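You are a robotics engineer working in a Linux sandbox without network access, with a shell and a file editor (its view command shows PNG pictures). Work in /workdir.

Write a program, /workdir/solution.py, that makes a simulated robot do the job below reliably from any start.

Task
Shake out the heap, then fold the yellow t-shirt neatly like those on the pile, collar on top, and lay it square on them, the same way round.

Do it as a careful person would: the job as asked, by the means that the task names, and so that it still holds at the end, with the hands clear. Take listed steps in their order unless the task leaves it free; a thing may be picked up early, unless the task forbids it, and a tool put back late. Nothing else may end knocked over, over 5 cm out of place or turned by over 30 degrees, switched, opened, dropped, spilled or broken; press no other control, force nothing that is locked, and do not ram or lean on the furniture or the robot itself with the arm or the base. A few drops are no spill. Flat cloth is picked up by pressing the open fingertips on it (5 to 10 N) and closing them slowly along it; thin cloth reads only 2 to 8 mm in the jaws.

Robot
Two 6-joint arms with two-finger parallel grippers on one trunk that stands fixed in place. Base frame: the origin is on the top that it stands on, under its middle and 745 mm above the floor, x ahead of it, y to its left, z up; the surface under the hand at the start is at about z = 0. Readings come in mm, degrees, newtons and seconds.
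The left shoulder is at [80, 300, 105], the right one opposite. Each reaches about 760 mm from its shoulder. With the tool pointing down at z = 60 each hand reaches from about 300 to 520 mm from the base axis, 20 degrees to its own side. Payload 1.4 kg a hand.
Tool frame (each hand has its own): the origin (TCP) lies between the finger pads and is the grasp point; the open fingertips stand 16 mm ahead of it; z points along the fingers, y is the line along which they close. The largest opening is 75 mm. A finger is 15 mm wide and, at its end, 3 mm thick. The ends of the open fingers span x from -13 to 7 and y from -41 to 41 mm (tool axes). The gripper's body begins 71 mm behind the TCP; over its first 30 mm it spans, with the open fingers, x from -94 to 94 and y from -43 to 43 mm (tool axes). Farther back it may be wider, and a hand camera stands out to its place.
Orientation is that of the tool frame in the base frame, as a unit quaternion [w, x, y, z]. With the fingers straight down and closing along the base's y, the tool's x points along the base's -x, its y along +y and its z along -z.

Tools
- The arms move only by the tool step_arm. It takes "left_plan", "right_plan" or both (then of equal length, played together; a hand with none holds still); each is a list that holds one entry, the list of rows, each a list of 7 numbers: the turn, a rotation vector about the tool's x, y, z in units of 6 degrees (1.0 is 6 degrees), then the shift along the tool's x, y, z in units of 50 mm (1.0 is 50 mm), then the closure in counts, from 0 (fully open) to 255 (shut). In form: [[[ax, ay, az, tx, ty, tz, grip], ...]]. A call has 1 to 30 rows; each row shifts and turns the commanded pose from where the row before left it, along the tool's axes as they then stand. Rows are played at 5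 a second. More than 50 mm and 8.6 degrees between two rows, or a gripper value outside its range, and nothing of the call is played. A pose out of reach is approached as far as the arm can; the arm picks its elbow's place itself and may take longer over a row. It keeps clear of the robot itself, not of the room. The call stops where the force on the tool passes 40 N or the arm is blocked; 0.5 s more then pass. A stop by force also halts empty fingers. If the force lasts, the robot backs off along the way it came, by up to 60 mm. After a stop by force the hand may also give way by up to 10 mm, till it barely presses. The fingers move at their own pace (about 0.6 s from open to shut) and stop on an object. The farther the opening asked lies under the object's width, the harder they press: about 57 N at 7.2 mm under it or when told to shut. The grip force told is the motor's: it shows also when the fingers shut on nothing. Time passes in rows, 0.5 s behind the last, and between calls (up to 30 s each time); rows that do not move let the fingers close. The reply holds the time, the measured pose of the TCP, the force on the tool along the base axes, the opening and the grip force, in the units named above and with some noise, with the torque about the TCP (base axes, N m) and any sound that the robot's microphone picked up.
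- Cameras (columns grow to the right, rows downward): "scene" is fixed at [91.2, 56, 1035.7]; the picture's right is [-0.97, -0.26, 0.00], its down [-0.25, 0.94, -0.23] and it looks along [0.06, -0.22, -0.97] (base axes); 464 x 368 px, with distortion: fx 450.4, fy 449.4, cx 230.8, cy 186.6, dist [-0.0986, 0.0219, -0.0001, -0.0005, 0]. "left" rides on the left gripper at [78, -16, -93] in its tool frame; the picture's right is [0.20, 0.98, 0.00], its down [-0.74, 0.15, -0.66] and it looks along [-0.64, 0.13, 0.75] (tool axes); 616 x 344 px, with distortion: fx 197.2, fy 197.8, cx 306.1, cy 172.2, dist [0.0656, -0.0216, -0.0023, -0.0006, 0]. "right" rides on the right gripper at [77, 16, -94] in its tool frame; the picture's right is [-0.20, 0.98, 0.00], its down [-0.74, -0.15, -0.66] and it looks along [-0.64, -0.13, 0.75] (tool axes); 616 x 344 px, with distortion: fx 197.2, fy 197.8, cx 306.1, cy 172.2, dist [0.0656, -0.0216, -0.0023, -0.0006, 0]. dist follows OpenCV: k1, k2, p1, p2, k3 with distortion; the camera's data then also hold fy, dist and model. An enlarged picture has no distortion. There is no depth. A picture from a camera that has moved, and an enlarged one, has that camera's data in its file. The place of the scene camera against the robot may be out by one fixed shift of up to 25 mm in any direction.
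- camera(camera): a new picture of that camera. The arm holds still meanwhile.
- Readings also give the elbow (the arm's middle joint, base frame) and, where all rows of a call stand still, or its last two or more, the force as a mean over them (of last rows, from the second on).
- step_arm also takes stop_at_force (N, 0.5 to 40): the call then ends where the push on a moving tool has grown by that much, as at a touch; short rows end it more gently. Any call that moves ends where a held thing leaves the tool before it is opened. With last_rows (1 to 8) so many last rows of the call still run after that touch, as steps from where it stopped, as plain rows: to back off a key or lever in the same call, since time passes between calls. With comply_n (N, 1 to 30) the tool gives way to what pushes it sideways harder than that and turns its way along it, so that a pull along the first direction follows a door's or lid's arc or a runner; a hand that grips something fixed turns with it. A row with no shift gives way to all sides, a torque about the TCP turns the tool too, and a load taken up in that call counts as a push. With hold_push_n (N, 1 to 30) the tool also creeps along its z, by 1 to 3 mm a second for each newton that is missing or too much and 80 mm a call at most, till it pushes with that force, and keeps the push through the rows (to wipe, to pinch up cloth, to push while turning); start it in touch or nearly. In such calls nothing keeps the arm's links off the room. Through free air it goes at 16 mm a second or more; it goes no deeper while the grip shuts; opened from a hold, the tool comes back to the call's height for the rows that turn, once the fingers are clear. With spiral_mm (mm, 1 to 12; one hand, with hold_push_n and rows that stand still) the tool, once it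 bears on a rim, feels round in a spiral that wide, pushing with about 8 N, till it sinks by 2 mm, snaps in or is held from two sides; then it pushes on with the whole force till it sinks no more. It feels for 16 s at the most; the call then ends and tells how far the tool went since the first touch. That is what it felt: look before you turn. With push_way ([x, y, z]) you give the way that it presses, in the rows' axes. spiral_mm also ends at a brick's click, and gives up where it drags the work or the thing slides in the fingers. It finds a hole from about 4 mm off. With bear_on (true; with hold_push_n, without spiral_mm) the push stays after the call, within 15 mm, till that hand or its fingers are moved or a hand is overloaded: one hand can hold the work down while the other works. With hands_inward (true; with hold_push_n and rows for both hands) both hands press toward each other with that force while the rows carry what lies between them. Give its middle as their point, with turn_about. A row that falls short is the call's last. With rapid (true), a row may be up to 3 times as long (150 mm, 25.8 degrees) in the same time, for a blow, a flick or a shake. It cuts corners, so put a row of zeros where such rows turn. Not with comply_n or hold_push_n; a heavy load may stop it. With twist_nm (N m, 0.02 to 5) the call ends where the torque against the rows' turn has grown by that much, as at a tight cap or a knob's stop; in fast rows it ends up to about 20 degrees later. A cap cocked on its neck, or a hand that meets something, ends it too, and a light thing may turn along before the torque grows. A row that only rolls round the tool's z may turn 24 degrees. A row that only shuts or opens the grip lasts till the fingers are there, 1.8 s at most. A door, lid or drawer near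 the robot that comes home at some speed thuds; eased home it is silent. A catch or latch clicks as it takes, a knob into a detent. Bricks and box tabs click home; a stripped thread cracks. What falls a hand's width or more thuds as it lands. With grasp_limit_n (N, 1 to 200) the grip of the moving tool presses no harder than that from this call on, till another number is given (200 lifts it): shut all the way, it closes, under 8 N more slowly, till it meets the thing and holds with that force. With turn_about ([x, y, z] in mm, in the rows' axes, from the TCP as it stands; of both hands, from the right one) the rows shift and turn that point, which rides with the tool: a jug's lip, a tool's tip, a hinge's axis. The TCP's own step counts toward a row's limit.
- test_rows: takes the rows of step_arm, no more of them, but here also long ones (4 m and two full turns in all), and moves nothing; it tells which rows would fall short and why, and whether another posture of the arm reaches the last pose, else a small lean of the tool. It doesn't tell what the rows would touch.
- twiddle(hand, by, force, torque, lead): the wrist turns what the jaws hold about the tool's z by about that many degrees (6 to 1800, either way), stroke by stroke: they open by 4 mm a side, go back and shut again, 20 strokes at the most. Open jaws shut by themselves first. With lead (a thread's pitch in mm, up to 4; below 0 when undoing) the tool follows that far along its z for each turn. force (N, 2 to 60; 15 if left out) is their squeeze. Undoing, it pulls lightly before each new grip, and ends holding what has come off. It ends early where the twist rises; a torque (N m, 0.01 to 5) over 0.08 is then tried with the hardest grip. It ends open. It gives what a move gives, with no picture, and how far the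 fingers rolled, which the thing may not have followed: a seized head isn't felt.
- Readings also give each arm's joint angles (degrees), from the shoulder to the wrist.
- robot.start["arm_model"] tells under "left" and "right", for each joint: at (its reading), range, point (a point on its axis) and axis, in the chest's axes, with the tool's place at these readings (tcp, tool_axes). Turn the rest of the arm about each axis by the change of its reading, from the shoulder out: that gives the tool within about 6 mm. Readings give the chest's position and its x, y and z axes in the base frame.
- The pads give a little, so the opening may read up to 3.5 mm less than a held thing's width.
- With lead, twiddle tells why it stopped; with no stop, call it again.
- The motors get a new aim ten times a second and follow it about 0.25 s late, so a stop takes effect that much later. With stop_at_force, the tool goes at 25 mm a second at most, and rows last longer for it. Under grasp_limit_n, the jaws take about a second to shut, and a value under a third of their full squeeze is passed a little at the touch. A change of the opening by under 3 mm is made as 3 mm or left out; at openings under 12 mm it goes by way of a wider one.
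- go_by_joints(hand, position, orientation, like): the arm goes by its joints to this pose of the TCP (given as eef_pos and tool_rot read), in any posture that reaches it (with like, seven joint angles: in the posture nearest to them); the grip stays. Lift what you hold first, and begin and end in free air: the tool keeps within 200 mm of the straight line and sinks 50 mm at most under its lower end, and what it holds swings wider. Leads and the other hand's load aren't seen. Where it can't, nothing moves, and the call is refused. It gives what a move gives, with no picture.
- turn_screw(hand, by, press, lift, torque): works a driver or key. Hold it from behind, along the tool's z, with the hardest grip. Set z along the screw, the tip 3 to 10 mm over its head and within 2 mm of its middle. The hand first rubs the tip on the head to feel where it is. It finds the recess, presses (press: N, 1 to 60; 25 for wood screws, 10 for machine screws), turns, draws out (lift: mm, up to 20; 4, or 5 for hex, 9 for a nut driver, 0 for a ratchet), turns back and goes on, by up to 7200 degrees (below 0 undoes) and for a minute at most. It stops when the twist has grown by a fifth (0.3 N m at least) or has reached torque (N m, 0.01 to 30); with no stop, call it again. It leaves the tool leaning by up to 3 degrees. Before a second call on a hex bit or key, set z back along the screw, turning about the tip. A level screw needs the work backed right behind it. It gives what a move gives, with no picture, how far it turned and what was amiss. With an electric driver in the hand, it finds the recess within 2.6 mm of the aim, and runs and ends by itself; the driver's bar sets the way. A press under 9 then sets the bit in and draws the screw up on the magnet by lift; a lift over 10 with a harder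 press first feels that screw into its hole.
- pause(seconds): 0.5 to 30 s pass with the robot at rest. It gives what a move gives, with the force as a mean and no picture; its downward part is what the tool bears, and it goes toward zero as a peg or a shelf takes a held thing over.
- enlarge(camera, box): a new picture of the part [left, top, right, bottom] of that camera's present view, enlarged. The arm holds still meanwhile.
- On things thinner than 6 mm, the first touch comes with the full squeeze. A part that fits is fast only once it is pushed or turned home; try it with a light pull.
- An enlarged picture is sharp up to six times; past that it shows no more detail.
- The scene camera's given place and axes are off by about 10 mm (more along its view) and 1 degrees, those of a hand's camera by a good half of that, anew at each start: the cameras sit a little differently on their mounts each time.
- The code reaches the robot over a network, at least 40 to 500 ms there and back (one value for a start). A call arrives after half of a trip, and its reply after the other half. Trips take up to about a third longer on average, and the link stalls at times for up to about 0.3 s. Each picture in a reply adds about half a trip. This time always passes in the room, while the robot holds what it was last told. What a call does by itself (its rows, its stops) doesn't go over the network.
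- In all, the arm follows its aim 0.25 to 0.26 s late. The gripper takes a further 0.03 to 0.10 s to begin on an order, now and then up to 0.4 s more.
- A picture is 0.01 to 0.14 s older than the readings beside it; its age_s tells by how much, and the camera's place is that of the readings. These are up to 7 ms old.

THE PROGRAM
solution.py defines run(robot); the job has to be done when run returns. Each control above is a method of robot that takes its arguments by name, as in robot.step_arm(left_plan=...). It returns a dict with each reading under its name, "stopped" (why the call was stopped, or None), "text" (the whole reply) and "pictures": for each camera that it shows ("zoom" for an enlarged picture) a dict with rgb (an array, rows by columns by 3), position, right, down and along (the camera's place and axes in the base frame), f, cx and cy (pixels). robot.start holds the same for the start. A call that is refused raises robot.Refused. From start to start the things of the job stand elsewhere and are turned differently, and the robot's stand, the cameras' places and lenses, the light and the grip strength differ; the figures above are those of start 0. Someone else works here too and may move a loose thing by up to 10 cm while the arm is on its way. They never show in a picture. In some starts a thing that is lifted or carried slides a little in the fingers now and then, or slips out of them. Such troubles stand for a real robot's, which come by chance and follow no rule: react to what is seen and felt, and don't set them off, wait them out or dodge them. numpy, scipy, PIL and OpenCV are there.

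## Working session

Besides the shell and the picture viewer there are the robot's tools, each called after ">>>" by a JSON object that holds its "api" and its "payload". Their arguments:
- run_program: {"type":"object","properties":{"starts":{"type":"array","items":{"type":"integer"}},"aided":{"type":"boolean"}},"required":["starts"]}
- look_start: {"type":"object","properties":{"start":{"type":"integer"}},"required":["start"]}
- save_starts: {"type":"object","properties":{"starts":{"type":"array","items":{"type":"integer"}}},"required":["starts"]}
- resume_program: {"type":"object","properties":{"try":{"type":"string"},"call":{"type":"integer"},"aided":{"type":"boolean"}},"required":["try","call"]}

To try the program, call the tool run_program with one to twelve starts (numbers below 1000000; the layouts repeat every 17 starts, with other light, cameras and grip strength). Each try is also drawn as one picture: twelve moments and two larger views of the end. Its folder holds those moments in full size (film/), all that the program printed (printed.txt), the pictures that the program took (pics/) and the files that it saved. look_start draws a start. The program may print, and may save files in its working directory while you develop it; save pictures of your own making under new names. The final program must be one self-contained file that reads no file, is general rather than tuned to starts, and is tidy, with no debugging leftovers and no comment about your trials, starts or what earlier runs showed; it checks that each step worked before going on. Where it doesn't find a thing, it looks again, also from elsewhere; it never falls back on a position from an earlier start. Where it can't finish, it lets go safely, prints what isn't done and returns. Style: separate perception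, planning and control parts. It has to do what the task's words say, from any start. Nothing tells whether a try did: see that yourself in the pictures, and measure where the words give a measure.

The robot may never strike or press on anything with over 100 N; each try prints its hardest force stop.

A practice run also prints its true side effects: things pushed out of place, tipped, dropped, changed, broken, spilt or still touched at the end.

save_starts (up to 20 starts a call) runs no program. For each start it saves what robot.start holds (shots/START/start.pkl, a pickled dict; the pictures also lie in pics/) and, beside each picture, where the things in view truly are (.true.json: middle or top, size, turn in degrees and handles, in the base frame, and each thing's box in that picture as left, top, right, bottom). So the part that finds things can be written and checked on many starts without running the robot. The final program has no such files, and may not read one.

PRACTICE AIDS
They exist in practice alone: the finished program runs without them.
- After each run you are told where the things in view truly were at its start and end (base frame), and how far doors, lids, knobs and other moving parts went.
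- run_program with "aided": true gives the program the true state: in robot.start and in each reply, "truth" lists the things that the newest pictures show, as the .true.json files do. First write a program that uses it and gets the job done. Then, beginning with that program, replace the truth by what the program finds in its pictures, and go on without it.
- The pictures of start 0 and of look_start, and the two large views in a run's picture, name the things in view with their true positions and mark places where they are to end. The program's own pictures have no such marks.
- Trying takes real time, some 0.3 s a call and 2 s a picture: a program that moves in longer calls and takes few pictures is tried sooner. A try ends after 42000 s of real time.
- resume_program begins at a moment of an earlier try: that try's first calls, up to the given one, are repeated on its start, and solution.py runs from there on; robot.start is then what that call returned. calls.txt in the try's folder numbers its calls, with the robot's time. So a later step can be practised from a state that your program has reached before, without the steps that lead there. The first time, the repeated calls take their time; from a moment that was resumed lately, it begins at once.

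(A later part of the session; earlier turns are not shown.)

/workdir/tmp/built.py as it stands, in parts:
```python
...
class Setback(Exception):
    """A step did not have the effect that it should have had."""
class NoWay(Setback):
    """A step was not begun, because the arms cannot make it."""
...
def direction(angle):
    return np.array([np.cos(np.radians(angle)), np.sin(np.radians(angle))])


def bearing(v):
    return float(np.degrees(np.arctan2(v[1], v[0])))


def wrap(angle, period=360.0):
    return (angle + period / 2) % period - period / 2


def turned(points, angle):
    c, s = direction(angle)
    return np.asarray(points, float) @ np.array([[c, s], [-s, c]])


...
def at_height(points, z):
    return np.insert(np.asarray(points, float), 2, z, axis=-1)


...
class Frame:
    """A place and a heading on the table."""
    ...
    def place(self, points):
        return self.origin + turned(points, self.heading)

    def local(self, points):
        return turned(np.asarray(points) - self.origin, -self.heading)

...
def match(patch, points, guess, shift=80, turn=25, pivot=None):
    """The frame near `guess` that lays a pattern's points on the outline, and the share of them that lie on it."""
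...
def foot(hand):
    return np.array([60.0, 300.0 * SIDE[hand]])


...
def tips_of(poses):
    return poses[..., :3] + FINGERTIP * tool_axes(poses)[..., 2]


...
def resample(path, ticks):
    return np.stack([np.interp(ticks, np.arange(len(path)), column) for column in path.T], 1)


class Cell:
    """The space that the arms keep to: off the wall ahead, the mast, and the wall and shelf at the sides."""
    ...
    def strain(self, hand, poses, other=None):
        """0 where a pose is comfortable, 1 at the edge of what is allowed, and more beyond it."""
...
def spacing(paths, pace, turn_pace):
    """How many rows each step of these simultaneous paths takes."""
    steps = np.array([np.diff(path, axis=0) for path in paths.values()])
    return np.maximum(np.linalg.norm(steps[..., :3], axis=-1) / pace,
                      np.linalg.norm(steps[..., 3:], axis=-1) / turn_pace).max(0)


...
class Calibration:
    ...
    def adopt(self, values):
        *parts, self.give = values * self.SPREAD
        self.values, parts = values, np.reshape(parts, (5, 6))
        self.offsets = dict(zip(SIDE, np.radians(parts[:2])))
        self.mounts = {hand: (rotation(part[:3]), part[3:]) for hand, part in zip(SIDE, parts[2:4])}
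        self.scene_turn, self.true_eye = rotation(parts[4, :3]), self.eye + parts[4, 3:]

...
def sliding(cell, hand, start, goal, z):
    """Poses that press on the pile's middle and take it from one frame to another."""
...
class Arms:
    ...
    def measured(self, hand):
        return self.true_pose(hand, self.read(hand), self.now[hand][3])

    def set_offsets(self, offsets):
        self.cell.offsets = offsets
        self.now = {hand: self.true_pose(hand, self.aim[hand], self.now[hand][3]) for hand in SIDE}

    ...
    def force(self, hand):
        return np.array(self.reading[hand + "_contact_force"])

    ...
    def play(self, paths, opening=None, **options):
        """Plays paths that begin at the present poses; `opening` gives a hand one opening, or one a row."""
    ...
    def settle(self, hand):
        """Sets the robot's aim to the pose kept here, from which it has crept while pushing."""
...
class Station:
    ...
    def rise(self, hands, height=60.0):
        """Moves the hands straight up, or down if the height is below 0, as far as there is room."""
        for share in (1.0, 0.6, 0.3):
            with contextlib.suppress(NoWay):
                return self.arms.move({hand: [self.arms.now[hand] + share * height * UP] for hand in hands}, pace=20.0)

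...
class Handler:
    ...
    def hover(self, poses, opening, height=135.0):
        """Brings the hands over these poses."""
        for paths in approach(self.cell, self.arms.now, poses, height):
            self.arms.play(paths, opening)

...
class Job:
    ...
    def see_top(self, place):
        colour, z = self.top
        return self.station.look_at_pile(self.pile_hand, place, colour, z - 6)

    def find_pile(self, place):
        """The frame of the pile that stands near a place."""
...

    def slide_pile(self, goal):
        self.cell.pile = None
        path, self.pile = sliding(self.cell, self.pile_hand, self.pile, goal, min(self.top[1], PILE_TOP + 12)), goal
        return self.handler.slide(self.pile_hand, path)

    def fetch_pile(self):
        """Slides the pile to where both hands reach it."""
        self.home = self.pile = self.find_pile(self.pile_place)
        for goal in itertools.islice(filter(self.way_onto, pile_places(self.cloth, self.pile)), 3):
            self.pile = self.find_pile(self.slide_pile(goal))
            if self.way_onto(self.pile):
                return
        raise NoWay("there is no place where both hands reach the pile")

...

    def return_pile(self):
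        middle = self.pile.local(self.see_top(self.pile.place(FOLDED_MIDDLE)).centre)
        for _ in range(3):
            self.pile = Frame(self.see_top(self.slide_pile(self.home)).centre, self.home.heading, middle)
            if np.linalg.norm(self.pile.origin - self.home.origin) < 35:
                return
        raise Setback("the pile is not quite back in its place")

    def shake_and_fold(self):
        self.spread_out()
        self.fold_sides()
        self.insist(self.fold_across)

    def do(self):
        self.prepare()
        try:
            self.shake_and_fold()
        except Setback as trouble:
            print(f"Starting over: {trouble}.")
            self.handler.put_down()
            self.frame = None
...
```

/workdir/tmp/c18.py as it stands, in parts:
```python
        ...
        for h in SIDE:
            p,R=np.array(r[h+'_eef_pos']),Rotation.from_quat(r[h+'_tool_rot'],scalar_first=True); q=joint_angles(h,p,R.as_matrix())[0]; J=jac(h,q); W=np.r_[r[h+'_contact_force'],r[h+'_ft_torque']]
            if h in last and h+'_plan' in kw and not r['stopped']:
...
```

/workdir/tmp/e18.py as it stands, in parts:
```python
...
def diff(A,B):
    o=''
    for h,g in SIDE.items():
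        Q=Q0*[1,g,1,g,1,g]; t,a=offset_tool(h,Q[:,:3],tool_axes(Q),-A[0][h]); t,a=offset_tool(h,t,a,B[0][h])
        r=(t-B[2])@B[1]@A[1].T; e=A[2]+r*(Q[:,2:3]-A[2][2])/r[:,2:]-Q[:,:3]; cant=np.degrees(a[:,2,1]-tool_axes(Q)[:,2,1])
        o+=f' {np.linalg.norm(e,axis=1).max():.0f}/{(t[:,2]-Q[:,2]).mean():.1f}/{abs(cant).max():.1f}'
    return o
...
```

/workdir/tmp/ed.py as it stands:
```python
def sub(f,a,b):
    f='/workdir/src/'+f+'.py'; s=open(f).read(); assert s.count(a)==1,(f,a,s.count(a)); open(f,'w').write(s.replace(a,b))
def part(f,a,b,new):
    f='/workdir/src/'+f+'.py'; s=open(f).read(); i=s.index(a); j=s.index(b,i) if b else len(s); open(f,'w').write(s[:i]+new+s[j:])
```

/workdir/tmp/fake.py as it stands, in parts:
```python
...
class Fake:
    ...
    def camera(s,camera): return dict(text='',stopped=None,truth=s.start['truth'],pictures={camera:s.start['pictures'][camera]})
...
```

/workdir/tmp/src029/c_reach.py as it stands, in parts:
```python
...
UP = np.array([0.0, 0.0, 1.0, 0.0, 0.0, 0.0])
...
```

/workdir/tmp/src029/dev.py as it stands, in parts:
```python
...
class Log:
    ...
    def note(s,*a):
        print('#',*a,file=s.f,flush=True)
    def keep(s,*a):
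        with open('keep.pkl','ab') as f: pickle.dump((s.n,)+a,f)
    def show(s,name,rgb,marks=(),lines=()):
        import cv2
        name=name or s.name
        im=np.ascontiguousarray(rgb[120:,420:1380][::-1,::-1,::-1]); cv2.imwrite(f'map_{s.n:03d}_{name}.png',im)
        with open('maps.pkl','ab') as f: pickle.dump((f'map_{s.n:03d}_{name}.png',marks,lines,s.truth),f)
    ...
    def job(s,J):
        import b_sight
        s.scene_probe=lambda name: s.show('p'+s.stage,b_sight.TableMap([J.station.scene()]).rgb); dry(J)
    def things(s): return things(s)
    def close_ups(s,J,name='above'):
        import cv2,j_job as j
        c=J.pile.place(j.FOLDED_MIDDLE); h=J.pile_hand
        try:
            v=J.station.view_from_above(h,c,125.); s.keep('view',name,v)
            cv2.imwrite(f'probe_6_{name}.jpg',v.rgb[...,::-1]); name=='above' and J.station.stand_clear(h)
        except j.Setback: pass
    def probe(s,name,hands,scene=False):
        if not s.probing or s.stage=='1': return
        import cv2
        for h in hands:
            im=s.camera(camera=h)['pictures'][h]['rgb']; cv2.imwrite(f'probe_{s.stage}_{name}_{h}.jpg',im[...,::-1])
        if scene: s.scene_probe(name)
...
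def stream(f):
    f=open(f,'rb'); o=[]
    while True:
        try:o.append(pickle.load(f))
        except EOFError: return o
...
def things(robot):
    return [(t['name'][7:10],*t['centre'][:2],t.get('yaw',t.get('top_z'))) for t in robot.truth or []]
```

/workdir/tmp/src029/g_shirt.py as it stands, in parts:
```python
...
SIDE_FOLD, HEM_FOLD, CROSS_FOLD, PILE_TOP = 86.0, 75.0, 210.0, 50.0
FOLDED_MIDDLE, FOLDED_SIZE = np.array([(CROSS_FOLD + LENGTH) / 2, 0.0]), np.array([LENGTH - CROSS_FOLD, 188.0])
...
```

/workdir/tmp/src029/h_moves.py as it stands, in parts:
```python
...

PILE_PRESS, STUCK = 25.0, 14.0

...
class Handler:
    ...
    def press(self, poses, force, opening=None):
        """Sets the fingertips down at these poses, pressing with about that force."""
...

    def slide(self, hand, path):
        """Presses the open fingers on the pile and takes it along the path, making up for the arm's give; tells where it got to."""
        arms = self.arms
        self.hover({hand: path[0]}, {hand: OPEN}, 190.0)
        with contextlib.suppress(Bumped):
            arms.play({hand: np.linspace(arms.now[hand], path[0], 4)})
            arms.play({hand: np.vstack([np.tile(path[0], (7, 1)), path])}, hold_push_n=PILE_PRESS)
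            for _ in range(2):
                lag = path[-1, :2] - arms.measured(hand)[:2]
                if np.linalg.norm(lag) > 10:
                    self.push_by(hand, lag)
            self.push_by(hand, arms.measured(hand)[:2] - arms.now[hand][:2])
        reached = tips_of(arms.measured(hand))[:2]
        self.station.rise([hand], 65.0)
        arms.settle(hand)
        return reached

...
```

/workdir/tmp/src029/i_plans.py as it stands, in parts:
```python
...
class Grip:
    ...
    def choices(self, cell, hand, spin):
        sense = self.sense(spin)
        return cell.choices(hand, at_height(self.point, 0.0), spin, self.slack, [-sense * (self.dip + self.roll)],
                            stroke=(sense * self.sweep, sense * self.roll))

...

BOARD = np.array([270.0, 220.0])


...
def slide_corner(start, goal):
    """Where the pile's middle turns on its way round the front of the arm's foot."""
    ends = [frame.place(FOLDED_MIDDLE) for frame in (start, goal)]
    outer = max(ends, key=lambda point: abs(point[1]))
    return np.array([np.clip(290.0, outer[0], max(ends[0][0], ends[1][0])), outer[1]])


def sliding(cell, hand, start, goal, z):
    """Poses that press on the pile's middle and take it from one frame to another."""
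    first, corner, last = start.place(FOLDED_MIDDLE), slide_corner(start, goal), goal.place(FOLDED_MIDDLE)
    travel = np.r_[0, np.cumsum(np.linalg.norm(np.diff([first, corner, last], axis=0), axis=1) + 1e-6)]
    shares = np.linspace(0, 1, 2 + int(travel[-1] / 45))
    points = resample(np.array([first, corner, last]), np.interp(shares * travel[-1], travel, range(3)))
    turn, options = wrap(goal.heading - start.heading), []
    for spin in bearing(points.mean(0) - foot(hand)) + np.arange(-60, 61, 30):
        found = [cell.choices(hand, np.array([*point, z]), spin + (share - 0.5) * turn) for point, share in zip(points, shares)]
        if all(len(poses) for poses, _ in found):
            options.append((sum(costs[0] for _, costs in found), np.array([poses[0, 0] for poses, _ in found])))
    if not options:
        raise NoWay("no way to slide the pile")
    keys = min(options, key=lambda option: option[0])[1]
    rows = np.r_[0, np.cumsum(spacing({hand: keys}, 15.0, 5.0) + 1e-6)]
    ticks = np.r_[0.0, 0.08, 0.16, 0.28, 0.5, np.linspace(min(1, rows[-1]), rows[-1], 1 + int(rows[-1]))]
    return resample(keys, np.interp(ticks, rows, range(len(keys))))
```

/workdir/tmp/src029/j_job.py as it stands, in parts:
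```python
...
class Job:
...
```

View /workdir/tmp/a.png

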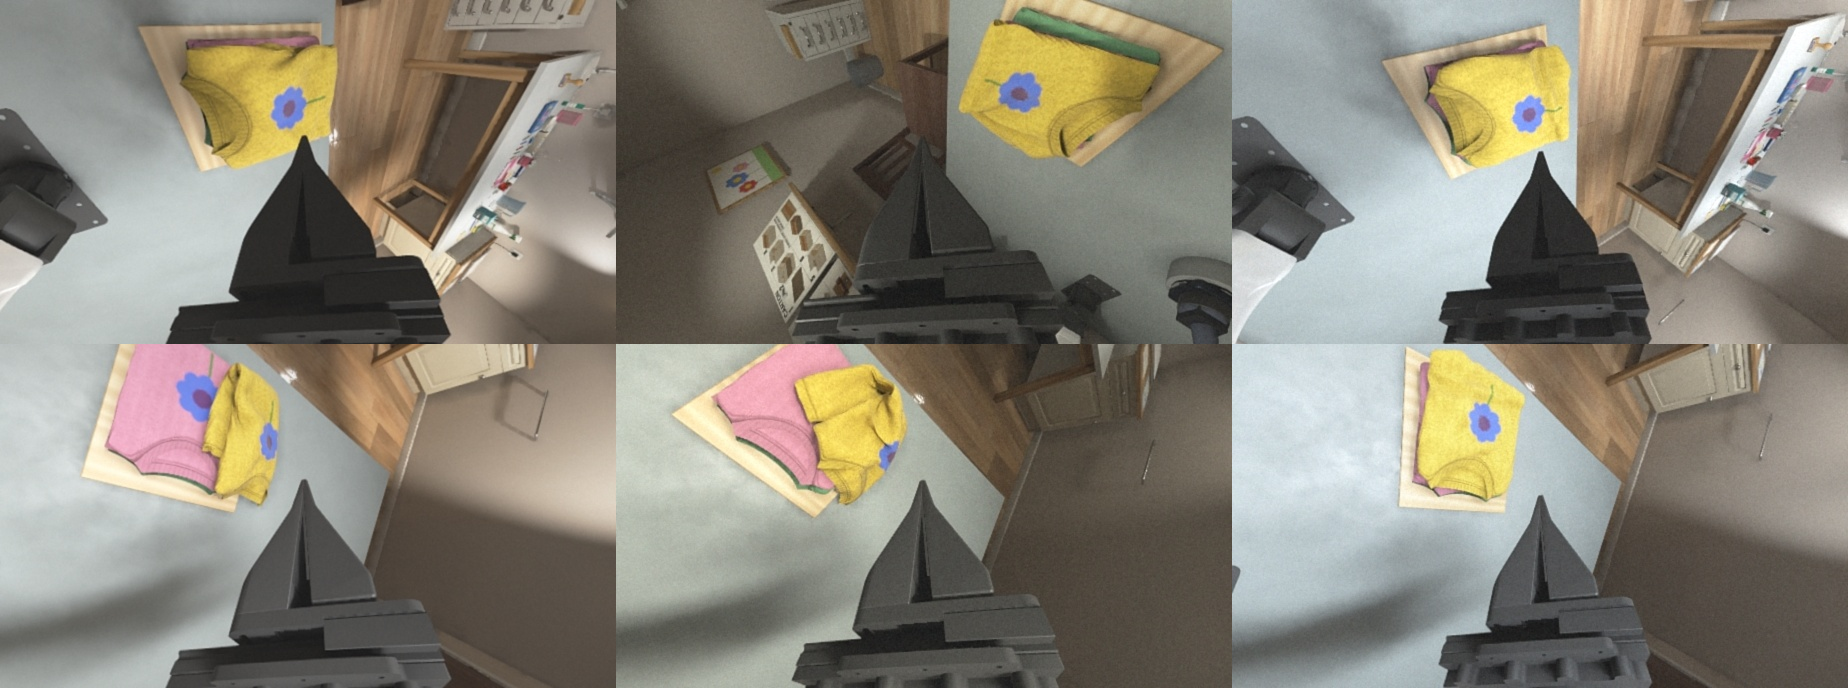

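```bash
cd /workdir; sed -n '/# margins/,$p' runs/029_start143/log.txt | cut -c1-170 | head -24; grep "^# pile" runs/029_start143/log.txt | cut -c1-200; sed -n 360,368p runs/029_start143/calls.txt | cut -c1-120; cd tmp; python - <<'EOF'
from lm import *
K=stream('/workdir/runs/029_start143/keep.pkl'); print([(k[0],k[1]) for k in K])
R=stream('/workdir/runs/029_start143/maps.pkl'); print(R[-1][3])
EOF
sed -n '/^class Calibration/,/def add_touch/p' ../src/d_calib.py
```

```text
# margins [ 6.4  7.8 15.6 10.9] [311.3  -3.4] [('t-s', 416.0, 132.0, 88.0), ('pin', 423.0, 134.0, -88.0), ('gre', 433.0, 140.0, -90.0), ('oar', 428.0, 140.0, -89.0)]
357 step_arm real=3659 t=423.0 left_plan=5 rapid=True | l [340.9, 223.4, 366.4] F=[-1, 0, -3] gap=0.0
358 camera real=3659 t=None camera=left TRUE own=[[483, 166, 65], [507, 71, 55], [450, 178, 65], [478, 110, 67]] neck=[530, 125, 51] open=0.28 top=88.0
359 step_arm real=3660 t=424.9 left_plan=6 right_plan=6 rapid=True | l [315.5, 479.6, 182.0] F=[1, 0, 1] gap=0.0 | r [449.1, -318.8, 125.5] F=[-1, 0, 1] gap=54.0
360 step_arm real=3661 t=426.1 left_plan=3 right_plan=3 rapid=True | l [315.5, 479.6, 181.9] F=[0, 0, 0] gap=0.0 | r [450.6, -317.8, 125.2] F=[0, 1, 3] gap=54.0
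361 camera real=3662 t=None camera=scene TRUE own=[[483, 166, 65], [507, 71, 55], [450, 178, 65], [478, 110, 67]] neck=[530, 125, 51] open=0.28 top=88.0
362 enlarge real=3663 t=None camera=scene box=[211, 132, 356, 247] TRUE own=[[483, 166, 65], [507, 71, 55], [450, 178, 65], [478, 110, 67]] neck=[530, 125, 51] open=0.28 
363 enlarge real=3663 t=None camera=scene box=[211, 196, 356, 311] TRUE own=[[483, 166, 65], [507, 71, 55], [450, 178, 65], [478, 110, 67]] neck=[530, 125, 51] open=0.28 
364 enlarge real=3664 t=None camera=scene box=[282, 132, 427, 247] TRUE own=[[483, 166, 65], [507, 71, 55], [450, 178, 65], [478, 110, 67]] neck=[530, 125, 51] open=0.28 
365 enlarge real=3664 t=None camera=scene box=[282, 196, 427, 311] TRUE own=[[483, 166, 65], [507, 71, 55], [450, 178, 65], [478, 110, 67]] neck=[530, 125, 51] open=0.28 
366 step_arm real=3666 t=429.3 left_plan=7 rapid=True | l [417.3, 124.8, 151.5] F=[0, -1, 2] gap=75.0
367 step_arm real=3679 t=430.4 left_plan=3 | l [418.7, 125.4, 89.3] F=[2, 0, 0] gap=75.0
368 step_arm real=3903 t=435.8 left_plan=24 hold_push_n=25.0 | l [407.6, 285.8, 65.1] F=[0, -7, 17] gap=75.0
369 step_arm real=4091 t=441.3 left_plan=24 hold_push_n=25.0 | l [328.0, 627.2, 62.8] F=[2, -6, 26] gap=75.0
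370 step_arm real=4180 t=444.2 left_plan=9 hold_push_n=25.0 | l [248.5, 690.3, 71.7] F=[0, 1, 9] gap=75.0 STOP stopped in row 9 (left hand): the arm was blocked; the comm
# Traceback (most recent call last):
  File "/workdir/src/j_job.py", line 256, in run
    part()
    ~~~~^^
  File "/workdir/src/j_job.py", line 248, in tidy_up
    self.return_pile()
    ~~~~~~~~~~~~~~~~^^
  File "/workdir/src/j_job.py", line 215, in return_pile
    self.pile = Frame(self.see_top(self.slide_pile(self.home)).centre, self.home.heading, middle)
# pile at [230.2 547. ] 44822.0 [203.5 706.5]
# pile [133.2 694.9] 17.9 0.84 37890.0 [289.9   2.6] [('t-s', 325.0, 90.0, 73.0), ('pin', 172.0, 663.0, -69.0), ('gre', 181.0, 672.0, -72.0), ('oar', 175.0, 670.0, -70.0)]
# pile [151.7 676.9] 21.6 0.98 37291.0 [289.4   0.8] [('t-s', 331.0, -104.0, 46.0), ('pin', 172.0, 663.0, -69.0), ('gre', 181.0, 672.0, -72.0), ('oar', 175.0, 670.0, -70.0)]
# pile [412.1 142.8] 3.3 0.99 36929.0 [289.7   2.1] [('t-s', 331.0, -104.0, 46.0), ('pin', 423.0, 134.0, -88.0), ('gre', 433.0, 140.0, -90.0), ('oar', 428.0, 140.0, -89.0)]
360 426.1 s step_arm
361 426.1 s camera
362 426.5 s enlarge
363 426.6 s enlarge
364 426.7 s enlarge
365 426.8 s enlarge
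366 429.3 s step_arm
367 430.4 s step_arm
368 435.8 s step_arm
[(97, 'state'), (152, 'state'), (358, 'view')]
[{'name': 'yellow t-shirt', 'centre': [416.0, 132.0, 63.0], 'corners': [[312.0, 205.0, 66.0], [326.0, 43.0, 77.0], [534.0, 49.0, 60.0], [504.0, 236.0, 66.0]], 'top_z': 88.0, 'own_corners': [[483.0, 166.0, 65.0], [507.0, 71.0, 55.0], [450.0, 178.0, 65.0], [478.0, 110.0, 67.0]], 'lies_open': 0.28, 'neck': [530.0, 125.0, 51.0]}, {'name': 'folded pink t-shirt', 'centre': [423.0, 134.0, 39.0], 'size': [189.0, 229.0, 21.0], 'yaw': -88.0, 'tilt': 0, 'foot_top_z': [29.0, 50.0]}, {'name': 'folded green t-shirt', 'centre': [433.0, 140.0, 18.0], 'size': [189.0, 229.0, 21.0], 'yaw': -90.0, 'tilt': 0, 'foot_top_z': [6.0, 30.0]}, {'name': 'shirt board', 'centre': [428.0, 140.0, 4.0], 'size': [220.0, 270.0, 8.0], 'yaw': -89.0, 'tilt': 0, 'foot_top_z': [0.0, 8.0]}]
class Calibration:
    """The joints' offsets and the cameras' true places, fitted to all that has been seen and felt so far."""
    SPREAD = np.array([1.5, 1.5, 1.5, 2.5, 2.5, 3.0] * 2 + ([0.6] * 3 + [6.0] * 3) * 2 + [1.0] * 3 + [18.0] * 3 + [2.0])

    def __init__(self, scene):
        self.eye = scene.position
        self.evidence = {hand: [] for hand in SIDE}
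        self.adopt(np.zeros(self.SPREAD.size))

    def adopt(self, values):
        *parts, self.give = values * self.SPREAD
        self.values, parts = values, np.reshape(parts, (5, 6))
        self.offsets = dict(zip(SIDE, np.radians(parts[:2])))
        self.mounts = {hand: (rotation(part[:3]), part[3:]) for hand, part in zip(SIDE, parts[2:4])}
        self.scene_turn, self.true_eye = rotation(parts[4, :3]), self.eye + parts[4, 3:]

    def scene_view(self, picture):
        return View(picture, self.scene_turn, self.true_eye - self.scene_turn @ self.eye)

    def hand_view(self, picture, hand, tool, opening=OPEN):
        (tcp, axes), (turn, shift) = offset_tool(hand, *tool, self.offsets[hand]), self.mounts[hand]
        turn = axes @ turn @ tool[1].T
        view = View(picture, turn, tcp + axes @ shift - turn @ tool[0])
        view.fingertips = view.pixels(tcp + OPEN_FINGERS * [1, opening / OPEN, 1] @ axes.T)
        return view

    def add_sighting(self, hand, tool, ray):
        """The scene camera saw the shut fingertips along this ray."""
        ray = unit(ray) @ self.scene_turn
        self.evidence[hand].append((tool, lambda tcp, axes: tempered(
            np.cross(tcp + FINGERTIP * axes[:, 2] - self.true_eye, self.scene_turn @ ray) / 2.5)))

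    def add_touch(self, hand, tool):
```

```bash
cd /workdir; cp solution.py tmp/sol_dev.py; cat > src/resume.py <<'EOF'
import j_job
from j_job import *
from dev import *
def revive(robot,run,call,side):
    """a Job in the state of an earlier try"""
    robot.start=dict(robot.start); robot.start['pictures']=robot.camera(camera='scene')['pictures']
    J=Job(robot); robot.job(J); J.cell.open_side=side; J.pile_hand='left' if side>0 else 'right'
    st=[k for k in stream(f'/workdir/runs/{run}/keep.pkl') if k[1]=='state' and k[0]<=call][-1]
    J.station.calibration.adopt(st[3]); J.arms.set_offsets(J.station.calibration.offsets)
    for h in SIDE: J.arms.settle(h)
    return J
def true(robot):
    robot.camera(camera='scene'); T={t['name'][:8]:t for t in robot.truth}
    y,p,b=T['yellow t'],T['folded p'],T['shirt bo']
    return f"pink {p['centre'][:2]} {p['yaw']} board-p {np.subtract(b['centre'],p['centre'])[:2]} yellow-p {np.subtract(y['centre'],p['centre'])[:2]} neck-p {np.subtract(y['neck'],p['centre'])[:2]} own-p {(np.array(y['own_corners'])-p['centre'])[:,:2].astype(int).tolist()} top {y['top_z']}"
EOF
cat > solution.py <<'EOF'
import sys; sys.path.insert(0,'/workdir/src')
from resume import *
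@guarded
def run(robot):
    J=revive(robot,'029_start143',360,1); A=J.arms; h='left'
    pile=Frame([412.1,142.8],3.3,FOLDED_MIDDLE); home=Frame([151.7,676.9],21.6,FOLDED_MIDDLE)
    path=sliding(J.cell,h,pile,home,62)
    robot.note('T',true(robot)); robot.note(path[:12])
    J.handler.hover({h:path[0]},{h:OPEN},190.0)
    A.play({h:np.linspace(A.now[h],path[0],4)})
    def rep(): robot.note('S',A.measured(h),A.force(h),np.round(np.array(A.reading[h+'_ft_torque'])*100),true(robot))
    A.play({h:np.tile(path[0],(8,1))},hold_push_n=25.); rep()
    for a,b in ((0,6),(6,8),(8,10),(10,12)):
        A.play({h:path[a:b+1]},hold_push_n=25.); rep()
        cv2.imwrite(f'probe_x_{b}.jpg',robot.camera(camera=h)['pictures'][h]['rgb'][...,::-1])
EOF
```

```text
(no output)
```

>>> {"api": "resume_program", "payload": {"try": "029_start143", "call": 360, "aided": true}}

```text
start 143: the program ran to its end; ended at 438 s after 20 calls; force stops 0; side effects: shirt board was pushed out of place; shirt is still touched; picture: runs/030_start143/film.png
truly, at the start (base frame, mm): yellow t-shirt middle [325.0, 90.0, 28.0], its own corners (two of the hem, then the upper outer ends) [[260.0, 91.0, 2.0], [309.0, 14.0, 2.0], [346.0, -5.0, 1.0], [262.0, 158.0, 1.0]], the middle of its top edge [427.0, 94.0, 2.0], 21% lying open; folded pink t-shirt middle [172.0, 663.0, 39.0], turned -69.0 degrees; folded green t-shirt middle [181.0, 672.0, 18.0], turned -72.0 degrees; shirt board middle [175.0, 670.0, 4.0], turned -70.0 degrees
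truly, at the end (base frame, mm): yellow t-shirt middle [410.0, 199.0, 55.0], its own corners (two of the hem, then the upper outer ends) [[478.0, 230.0, 59.0], [503.0, 128.0, 56.0], [445.0, 242.0, 56.0], [468.0, 183.0, 62.0]], the middle of its top edge [522.0, 198.0, 51.0], 26% lying open; folded pink t-shirt middle [421.0, 151.0, 39.0], turned -88.0 degrees; shirt board middle [425.0, 157.0, 4.0], turned -89.0 degrees
```

```bash
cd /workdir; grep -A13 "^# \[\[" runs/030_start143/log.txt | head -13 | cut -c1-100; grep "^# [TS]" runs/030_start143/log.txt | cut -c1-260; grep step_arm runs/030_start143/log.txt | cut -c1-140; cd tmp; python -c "
import cv2,numpy as np
I=[cv2.imread(f'/workdir/runs/030_start143/probe_x_{b}.jpg') for b in (6,8,10,12)]
cv2.imwrite('a.png',np.vstack([np.hstack(I[:2]),np.hstack(I[2:])]))"
```

```text
# [[409.  141.5  78.8  22.3  11.1   4.6]
 [408.8 142.7  78.8  22.3  10.9   4.5]
 [408.6 143.9  78.8  22.4  10.7   4.4]
 [408.3 145.7  78.8  22.4  10.4   4.3]
 [407.7 148.9  78.7  22.5   9.8   4. ]
 [406.4 156.3  78.6  22.7   8.5   3.5]
 [403.9 170.8  78.5  23.1   6.    2.5]
 [401.2 185.4  78.3  23.5   3.7   1.6]
 [398.  199.7  78.3  23.9   3.7   1.6]
 [394.7 214.1  78.3  24.3   3.6   1.6]
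 [391.4 228.5  78.3  24.7   3.6   1.7]
 [388.1 242.9  78.3  25.    3.6   1.7]]
5 step_arm real=4 t=429.8 left_plan=7 rapid=True | l [417.7, 124.9, 151.3] F=[0, 0, 0] gap=75.0
# T pink [423.0, 134.0] -88.0 board-p [5. 6.] yellow-p [-7. -2.] neck-p [107.  -9.] own-p [[60, 32], [84, -63], [27, 44], [55, -24]] top 88.0
# S [409.4 143.7  64.2  22.2  10.9   5. ] [-0.5 -2.4 25.7] [89. 51.  7.] pink [423.0, 134.0] -88.0 board-p [5. 6.] yellow-p [-7. -2.] neck-p [107.  -9.] own-p [[59, 32], [84, -63], [26, 44], [55, -24]] top 84.0
# S [410.8 150.8  66.6  24.7   6.8  -2.6] [-0.7 -6.4 23.8] [82. 45. 11.] pink [423.0, 134.0] -88.0 board-p [5. 6.] yellow-p [-7. -1.] neck-p [106.  -8.] own-p [[59, 33], [84, -62], [26, 45], [55, -22]] top 84.0
# S [410.4 164.4  68.5  27.    5.2  -8.2] [  0.5 -10.   24.5] [67. 43. 16.] pink [423.0, 134.0] -88.0 board-p [5. 6.] yellow-p [-8.  1.] neck-p [104.  -5.] own-p [[58, 35], [84, -62], [26, 46], [52, -19]] top 87.0
# S [405.4 197.   67.   27.2   5.8  -7.4] [ 1.7 -4.5 28.1] [76. 46.  6.] pink [421.0, 151.0] -88.0 board-p [4. 6.] yellow-p [-9. 18.] neck-p [100.  15.] own-p [[57, 50], [83, -49], [24, 61], [50, 1]] top 91.0
# S [401.5 232.9  58.8  26.1   6.1  -5. ] [ 1.2 -5.1 15. ] [-29. -19. -10.] pink [421.0, 151.0] -88.0 board-p [4. 6.] yellow-p [-11.  48.] neck-p [101.  47.] own-p [[57, 79], [82, -23], [24, 91], [47, 32]] top 98.0
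5 step_arm real=4 t=429.8 left_plan=7 rapid=True | l [417.7, 124.9, 151.3] F=[0, 0, 0] gap=75.0
6 step_arm real=14 t=431.0 left_plan=3 | l [418.5, 125.2, 89.2] F=[1, -1, 1] gap=75.0
7 step_arm real=69 t=433.0 left_plan=7 hold_push_n=25.0 | l [419.3, 127.2, 74.1] F=[0, -2, 26] gap=74.9
9 step_arm real=128 t=434.8 left_plan=6 hold_push_n=25.0 | l [421.6, 135.7, 77.5] F=[-1, -6, 24] gap=74.3
12 step_arm real=165 t=435.9 left_plan=2 hold_push_n=25.0 | l [421.9, 150.6, 80.0] F=[0, -10, 24] gap=73.7
15 step_arm real=201 t=437.0 left_plan=2 hold_push_n=25.0 | l [418.2, 184.2, 77.8] F=[2, -4, 28] gap=74.1
18 step_arm real=248 t=438.2 left_plan=2 hold_push_n=25.0 | l [415.8, 221.0, 68.7] F=[1, -5, 15] gap=75.0
```

View /workdir/tmp/a.png

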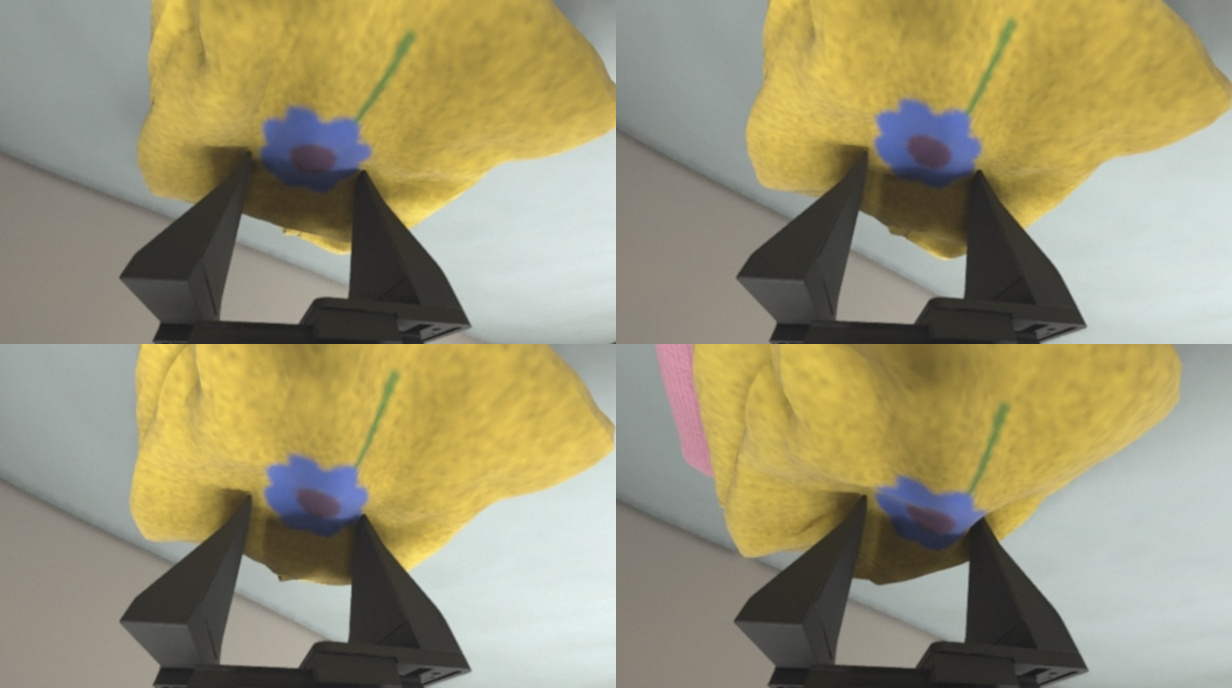

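```bash
cd /workdir/tmp
cat > e31.py <<'EOF'
from ed import *
sub('i_plans',"BOARD = np.array([270.0, 220.0])\n","BOARD, GYRATION = np.array([270.0, 220.0]), 115.0\nSTAND_OFF, PUSH_CANT, PUSH_LENGTH, PUSH_LAG = 35.0, 24.0, 190.0, 8.0\n")
part('i_plans',"def sliding(",None,'''def gliding(cell, hand, tips, spins, cants):
    """Poses that take the fingertips through these points, one pose a row, in the easiest of several ways.

    Each way has its own list of spins, one for each point, and its own cant.
    """
    options = []
    for way, cant in zip(spins, cants):
        found = [cell.choices(hand, tip, spin, cants=[cant]) for tip, spin in zip(tips, way)]
        if all(len(poses) for poses, _ in found):
            options.append((sum(costs[0] for _, costs in found), np.array([poses[0, 0] for poses, _ in found])))
    if not options:
        raise NoWay("no way to slide the pile")
    keys = min(options, key=lambda option: option[0])[1]
    rows = np.r_[0, np.cumsum(spacing({hand: keys}, 15.0, 5.0) + 1e-6)]
    ticks = np.r_[0.0, 0.08, 0.16, 0.28, 0.5, np.linspace(min(1, rows[-1]), rows[-1], 1 + int(rows[-1]))]
    return resample(keys, np.interp(ticks, rows, range(len(keys))))


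def dragging(cell, hand, start, goal):
    """Poses that press on the pile's middle and take it from one frame to another."""
    first, corner, last = start.place(FOLDED_MIDDLE), slide_corner(start, goal), goal.place(FOLDED_MIDDLE)
    travel = np.r_[0, np.cumsum(np.linalg.norm(np.diff([first, corner, last], axis=0), axis=1) + 1e-6)]
    shares = np.linspace(0, 1, 2 + int(travel[-1] / 45))
    points = resample(np.array([first, corner, last]), np.interp(shares * travel[-1], travel, range(3)))
    spins = bearing(points.mean(0) - foot(hand)) + np.c_[-60:61:30] + (shares - 0.5) * wrap(goal.heading - start.heading)
    return gliding(cell, hand, at_height(points, PILE_TOP), spins, np.zeros(5))


def heading_after(heading, lever, shift):
    """The board's heading once a fingertip at that lever from its middle has pushed it by `shift`."""
    for _ in range(12):
        heading += np.degrees(turned(lever, heading + 90) @ shift / 12 / (GYRATION**2 + lever @ lever))
    return heading


def pushing(cell, hand, pile, middle, heading):
    """Poses that push the board by its edge towards a place and heading, the way they push, and where that leaves the pile."""
    way = turned(middle - pile.place(FOLDED_MIDDLE), -pile.heading)
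    side = 90 * round(bearing(way) / 90)
    inward, length = direction(side), np.linalg.norm(way)
    length /= np.ceil(length / PUSH_LENGTH)
    goal = Frame(pile.place(FOLDED_MIDDLE + length * direction(np.clip(bearing(way), side - 25, side + 25))),
                 pile.heading + np.clip(wrap(heading - pile.heading), -length / 9, length / 9), FOLDED_MIDDLE)
    contacts = FOLDED_MIDDLE - inward * BOARD / 2 + np.c_[-72:73:4] * direction(side + 90)
    contact = min(contacts, key=lambda contact: abs(
        heading_after(pile.heading, contact - FOLDED_MIDDLE, goal.place(contact) - pile.place(contact)) - goal.heading))
    points = np.vstack([pile.place(contact - STAND_OFF * inward), np.linspace(pile.place(contact), goal.place(contact + PUSH_LAG * inward), 4)])
    headings = side + np.r_[pile.heading, np.linspace(pile.heading, goal.heading, 4)]
    arm = bearing(points.mean(0) - foot(hand))
    spins = [headings - headings[2] + arm + wrap(headings[2] + quarter - arm) for quarter in (-90, 90)]
    return gliding(cell, hand, at_height(points, 0.0), spins, (PUSH_CANT, -PUSH_CANT)), goal.way(inward), goal
''')
sub('h_moves',"PILE_PRESS, STUCK = 25.0, 14.0","PILE_PRESS, TABLE_PRESS, STUCK = 25.0, 3.0, 14.0")
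sub('h_moves',"    def slide(self, hand, path):","    def drag(self, hand, path):")
open('/workdir/src/h_moves.py','a').write('''
    def push(self, hand, path, way):
        """Slides the shut fingertips along the table, and takes them back from what they have pushed before they rise."""
        arms = self.arms
        self.hover({hand: path[0] + 70 * UP}, {hand: 0.0}, 190.0)
        self.press({hand: path[0]}, TABLE_PRESS + 1)
        self.station.robot.note('down', tips_of(arms.measured(hand)), arms.force(hand))  # DEV
        with contextlib.suppress(Bumped):
            arms.play({hand: path - path[0] + arms.now[hand]}, hold_push_n=TABLE_PRESS)
        self.station.robot.note('pushed', tips_of(arms.measured(hand)), tips_of(path[-1]), arms.measured(hand)[3:], path[-1, 3:], arms.force(hand))  # DEV
        self.station.robot.probe('pushed', [hand])  # DEV
        arms.play({hand: arms.now[hand] + np.c_[[0, 15, 35, 45]] * np.r_[-way, 0.4, 0, 0, 0]})
        self.station.rise([hand], 100.0)
        arms.settle(hand)
''')
part('j_job',"    def slide_pile(self, goal):","    def fetch_pile",'')
sub('j_job',"            self.pile = self.find_pile(self.slide_pile(goal))\n","""            self.cell.pile = None
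            path, self.pile = dragging(self.cell, self.pile_hand, self.pile, goal), goal
            self.pile = self.find_pile(self.handler.drag(self.pile_hand, path))
""")
part('j_job',"    def return_pile(self):","    def shake_and_fold",'''    def return_pile(self):
        """Pushes the board back to its place stroke by stroke, and looks after each where the top shirt has got to."""
        self.cell.pile, home = None, self.home.place(FOLDED_MIDDLE)
        outline = self.pile.local(self.see_top(self.pile.place(FOLDED_MIDDLE)).outline[::8])
        for _ in range(9):
            middle = self.pile.place(FOLDED_MIDDLE)
            if np.linalg.norm(middle - home) < 22:
                break
            goal = home if abs(middle[1]) > abs(home[1]) - 45 else slide_corner(self.home, self.pile)
            path, way, guess = pushing(self.cell, self.pile_hand, self.pile, goal, self.home.heading)
            self.handler.push(self.pile_hand, path, way)
            top = self.see_top(guess.place(FOLDED_MIDDLE))
            self.pile, fit = match(top, outline, Frame(top.centre, guess.heading, outline.mean(0)), 20, 30)
            self.station.robot.show('back', top.rgb, [], [top.outline, self.pile.place(outline)])  # DEV
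            self.station.robot.note('back', guess.place(FOLDED_MIDDLE), round(guess.heading), '->', self.pile.place(FOLDED_MIDDLE), round(self.pile.heading), round(fit, 2), self.station.robot.things())  # DEV
        self.station.robot.close_ups(self, 'home')  # DEV
        if np.linalg.norm(self.pile.place(FOLDED_MIDDLE) - home) > 40 or abs(wrap(self.pile.heading - self.home.heading)) > 25:
            raise Setback("the pile is not quite back in its place")

''')
EOF
python e31.py; cat > ../solution.py <<'EOF'
import sys; sys.path.insert(0,'/workdir/src')
from resume import *
@guarded
def run(robot):
    J=revive(robot,'029_start143',360,1); robot.probing=True; robot.stage='7'
    J.pile=Frame([412.1,142.8],3.3,FOLDED_MIDDLE); J.home=Frame([151.7,676.9],21.6,FOLDED_MIDDLE); J.top=(yellow,PACKET_TOP)
    robot.note('T',true(robot))
    try: J.return_pile()
    finally: robot.note('T',true(robot))
EOF
cat > m1.py <<'EOF'
from lm import *
from i_plans import *
homes={0:(345,-627,195),1:(385,-597,199),2:(316,-535,157),5:(309,-489,179),13:(403,-598,150),3:(102,536,-2),6:(190,568,31),7:(180,666,21),9:(55,583,-14),10:(104,604,-2)}
for s,(x,y,a) in homes.items():
    C=Cell(); C.open_side=g=np.sign(y); h='left' if g>0 else 'right'; H=Frame([x,y],a,FOLDED_MIDDLE); P=Frame([420,135] if g>0 else [385,-235],a-np.clip(wrap(a+4,180),-24,24),FOLDED_MIDDLE); o=[]
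    for _ in range(6):
        m=P.place(FOLDED_MIDDLE)
        if np.linalg.norm(m-[x,y])<22: break
        goal=np.array([x,y]) if abs(m[1])>abs(y)-45 else slide_corner(H,P)
        try: path,way,P=pushing(C,h,P,goal,a)
        except NoWay: o.append('NOWAY'); break
        tl=[round(p[4:]@direction(p[3])) for p in path[[0,-1]]]
        o.append(f"{P.place(FOLDED_MIDDLE).round()} {P.heading:.0f} spin{path[0,3]:.0f} tilt{tl} st{C.strain(h,path).max():.1f}|")
    print(s,*o)
EOF
python m1.py
```

```text
0 [ 372. -366.] 191 spin-4 tilt[20, 4] st0.0| [ 358. -496.] 195 spin11 tilt[4, -4] st0.0| [ 345. -627.] 195 spin15 tilt[-4, -4] st0.0|
1 [ 385. -416.] 196 spin-4 tilt[20, 4] st0.0| [ 385. -597.] 199 spin16 tilt[4, 4] st0.0|
2 [ 351. -385.] 159 spin-4 tilt[28, 12] st0.0| [ 316. -535.] 157 spin-21 tilt[12, -4] st0.0|
5 [ 347. -362.] 179 spin-4 tilt[20, -4] st0.0| [ 309. -489.] 179 spin-1 tilt[4, -4] st0.0|
13 [ 394. -416.] 154 spin-6 tilt[20, 12] st0.0| [ 390. -598.] 150 spin-26 tilt[12, 4] st0.0|
3 [377. 269.] -2 spin-4 tilt[36, 12] st0.0| [333. 402.] -2 spin-2 tilt[12, -4] st0.0| [290. 536.] -2 spin-2 tilt[-4, -4] st0.0| [102. 536.] -2 spin-92 tilt[-36, -36] st0.4|
6 NOWAY
7 [377. 312.] 17 spin-3 tilt[36, 20] st0.0| [333. 489.] 21 spin17 tilt[20, -4] st0.0| [290. 666.] 21 spin21 tilt[4, 4] st0.0| NOWAY
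9 [377. 284.] -14 spin-4 tilt[36, 4] st0.0| [347. 437.] -14 spin-14 tilt[4, -4] st0.0| [317. 591.] -14 spin-14 tilt[-4, -4] st0.0| NOWAY
10 [377. 291.] -2 spin-4 tilt[36, 12] st0.0| [333. 448.] -2 spin-2 tilt[12, -4] st0.0| [290. 604.] -2 spin-2 tilt[-4, -4] st0.0| NOWAY
```

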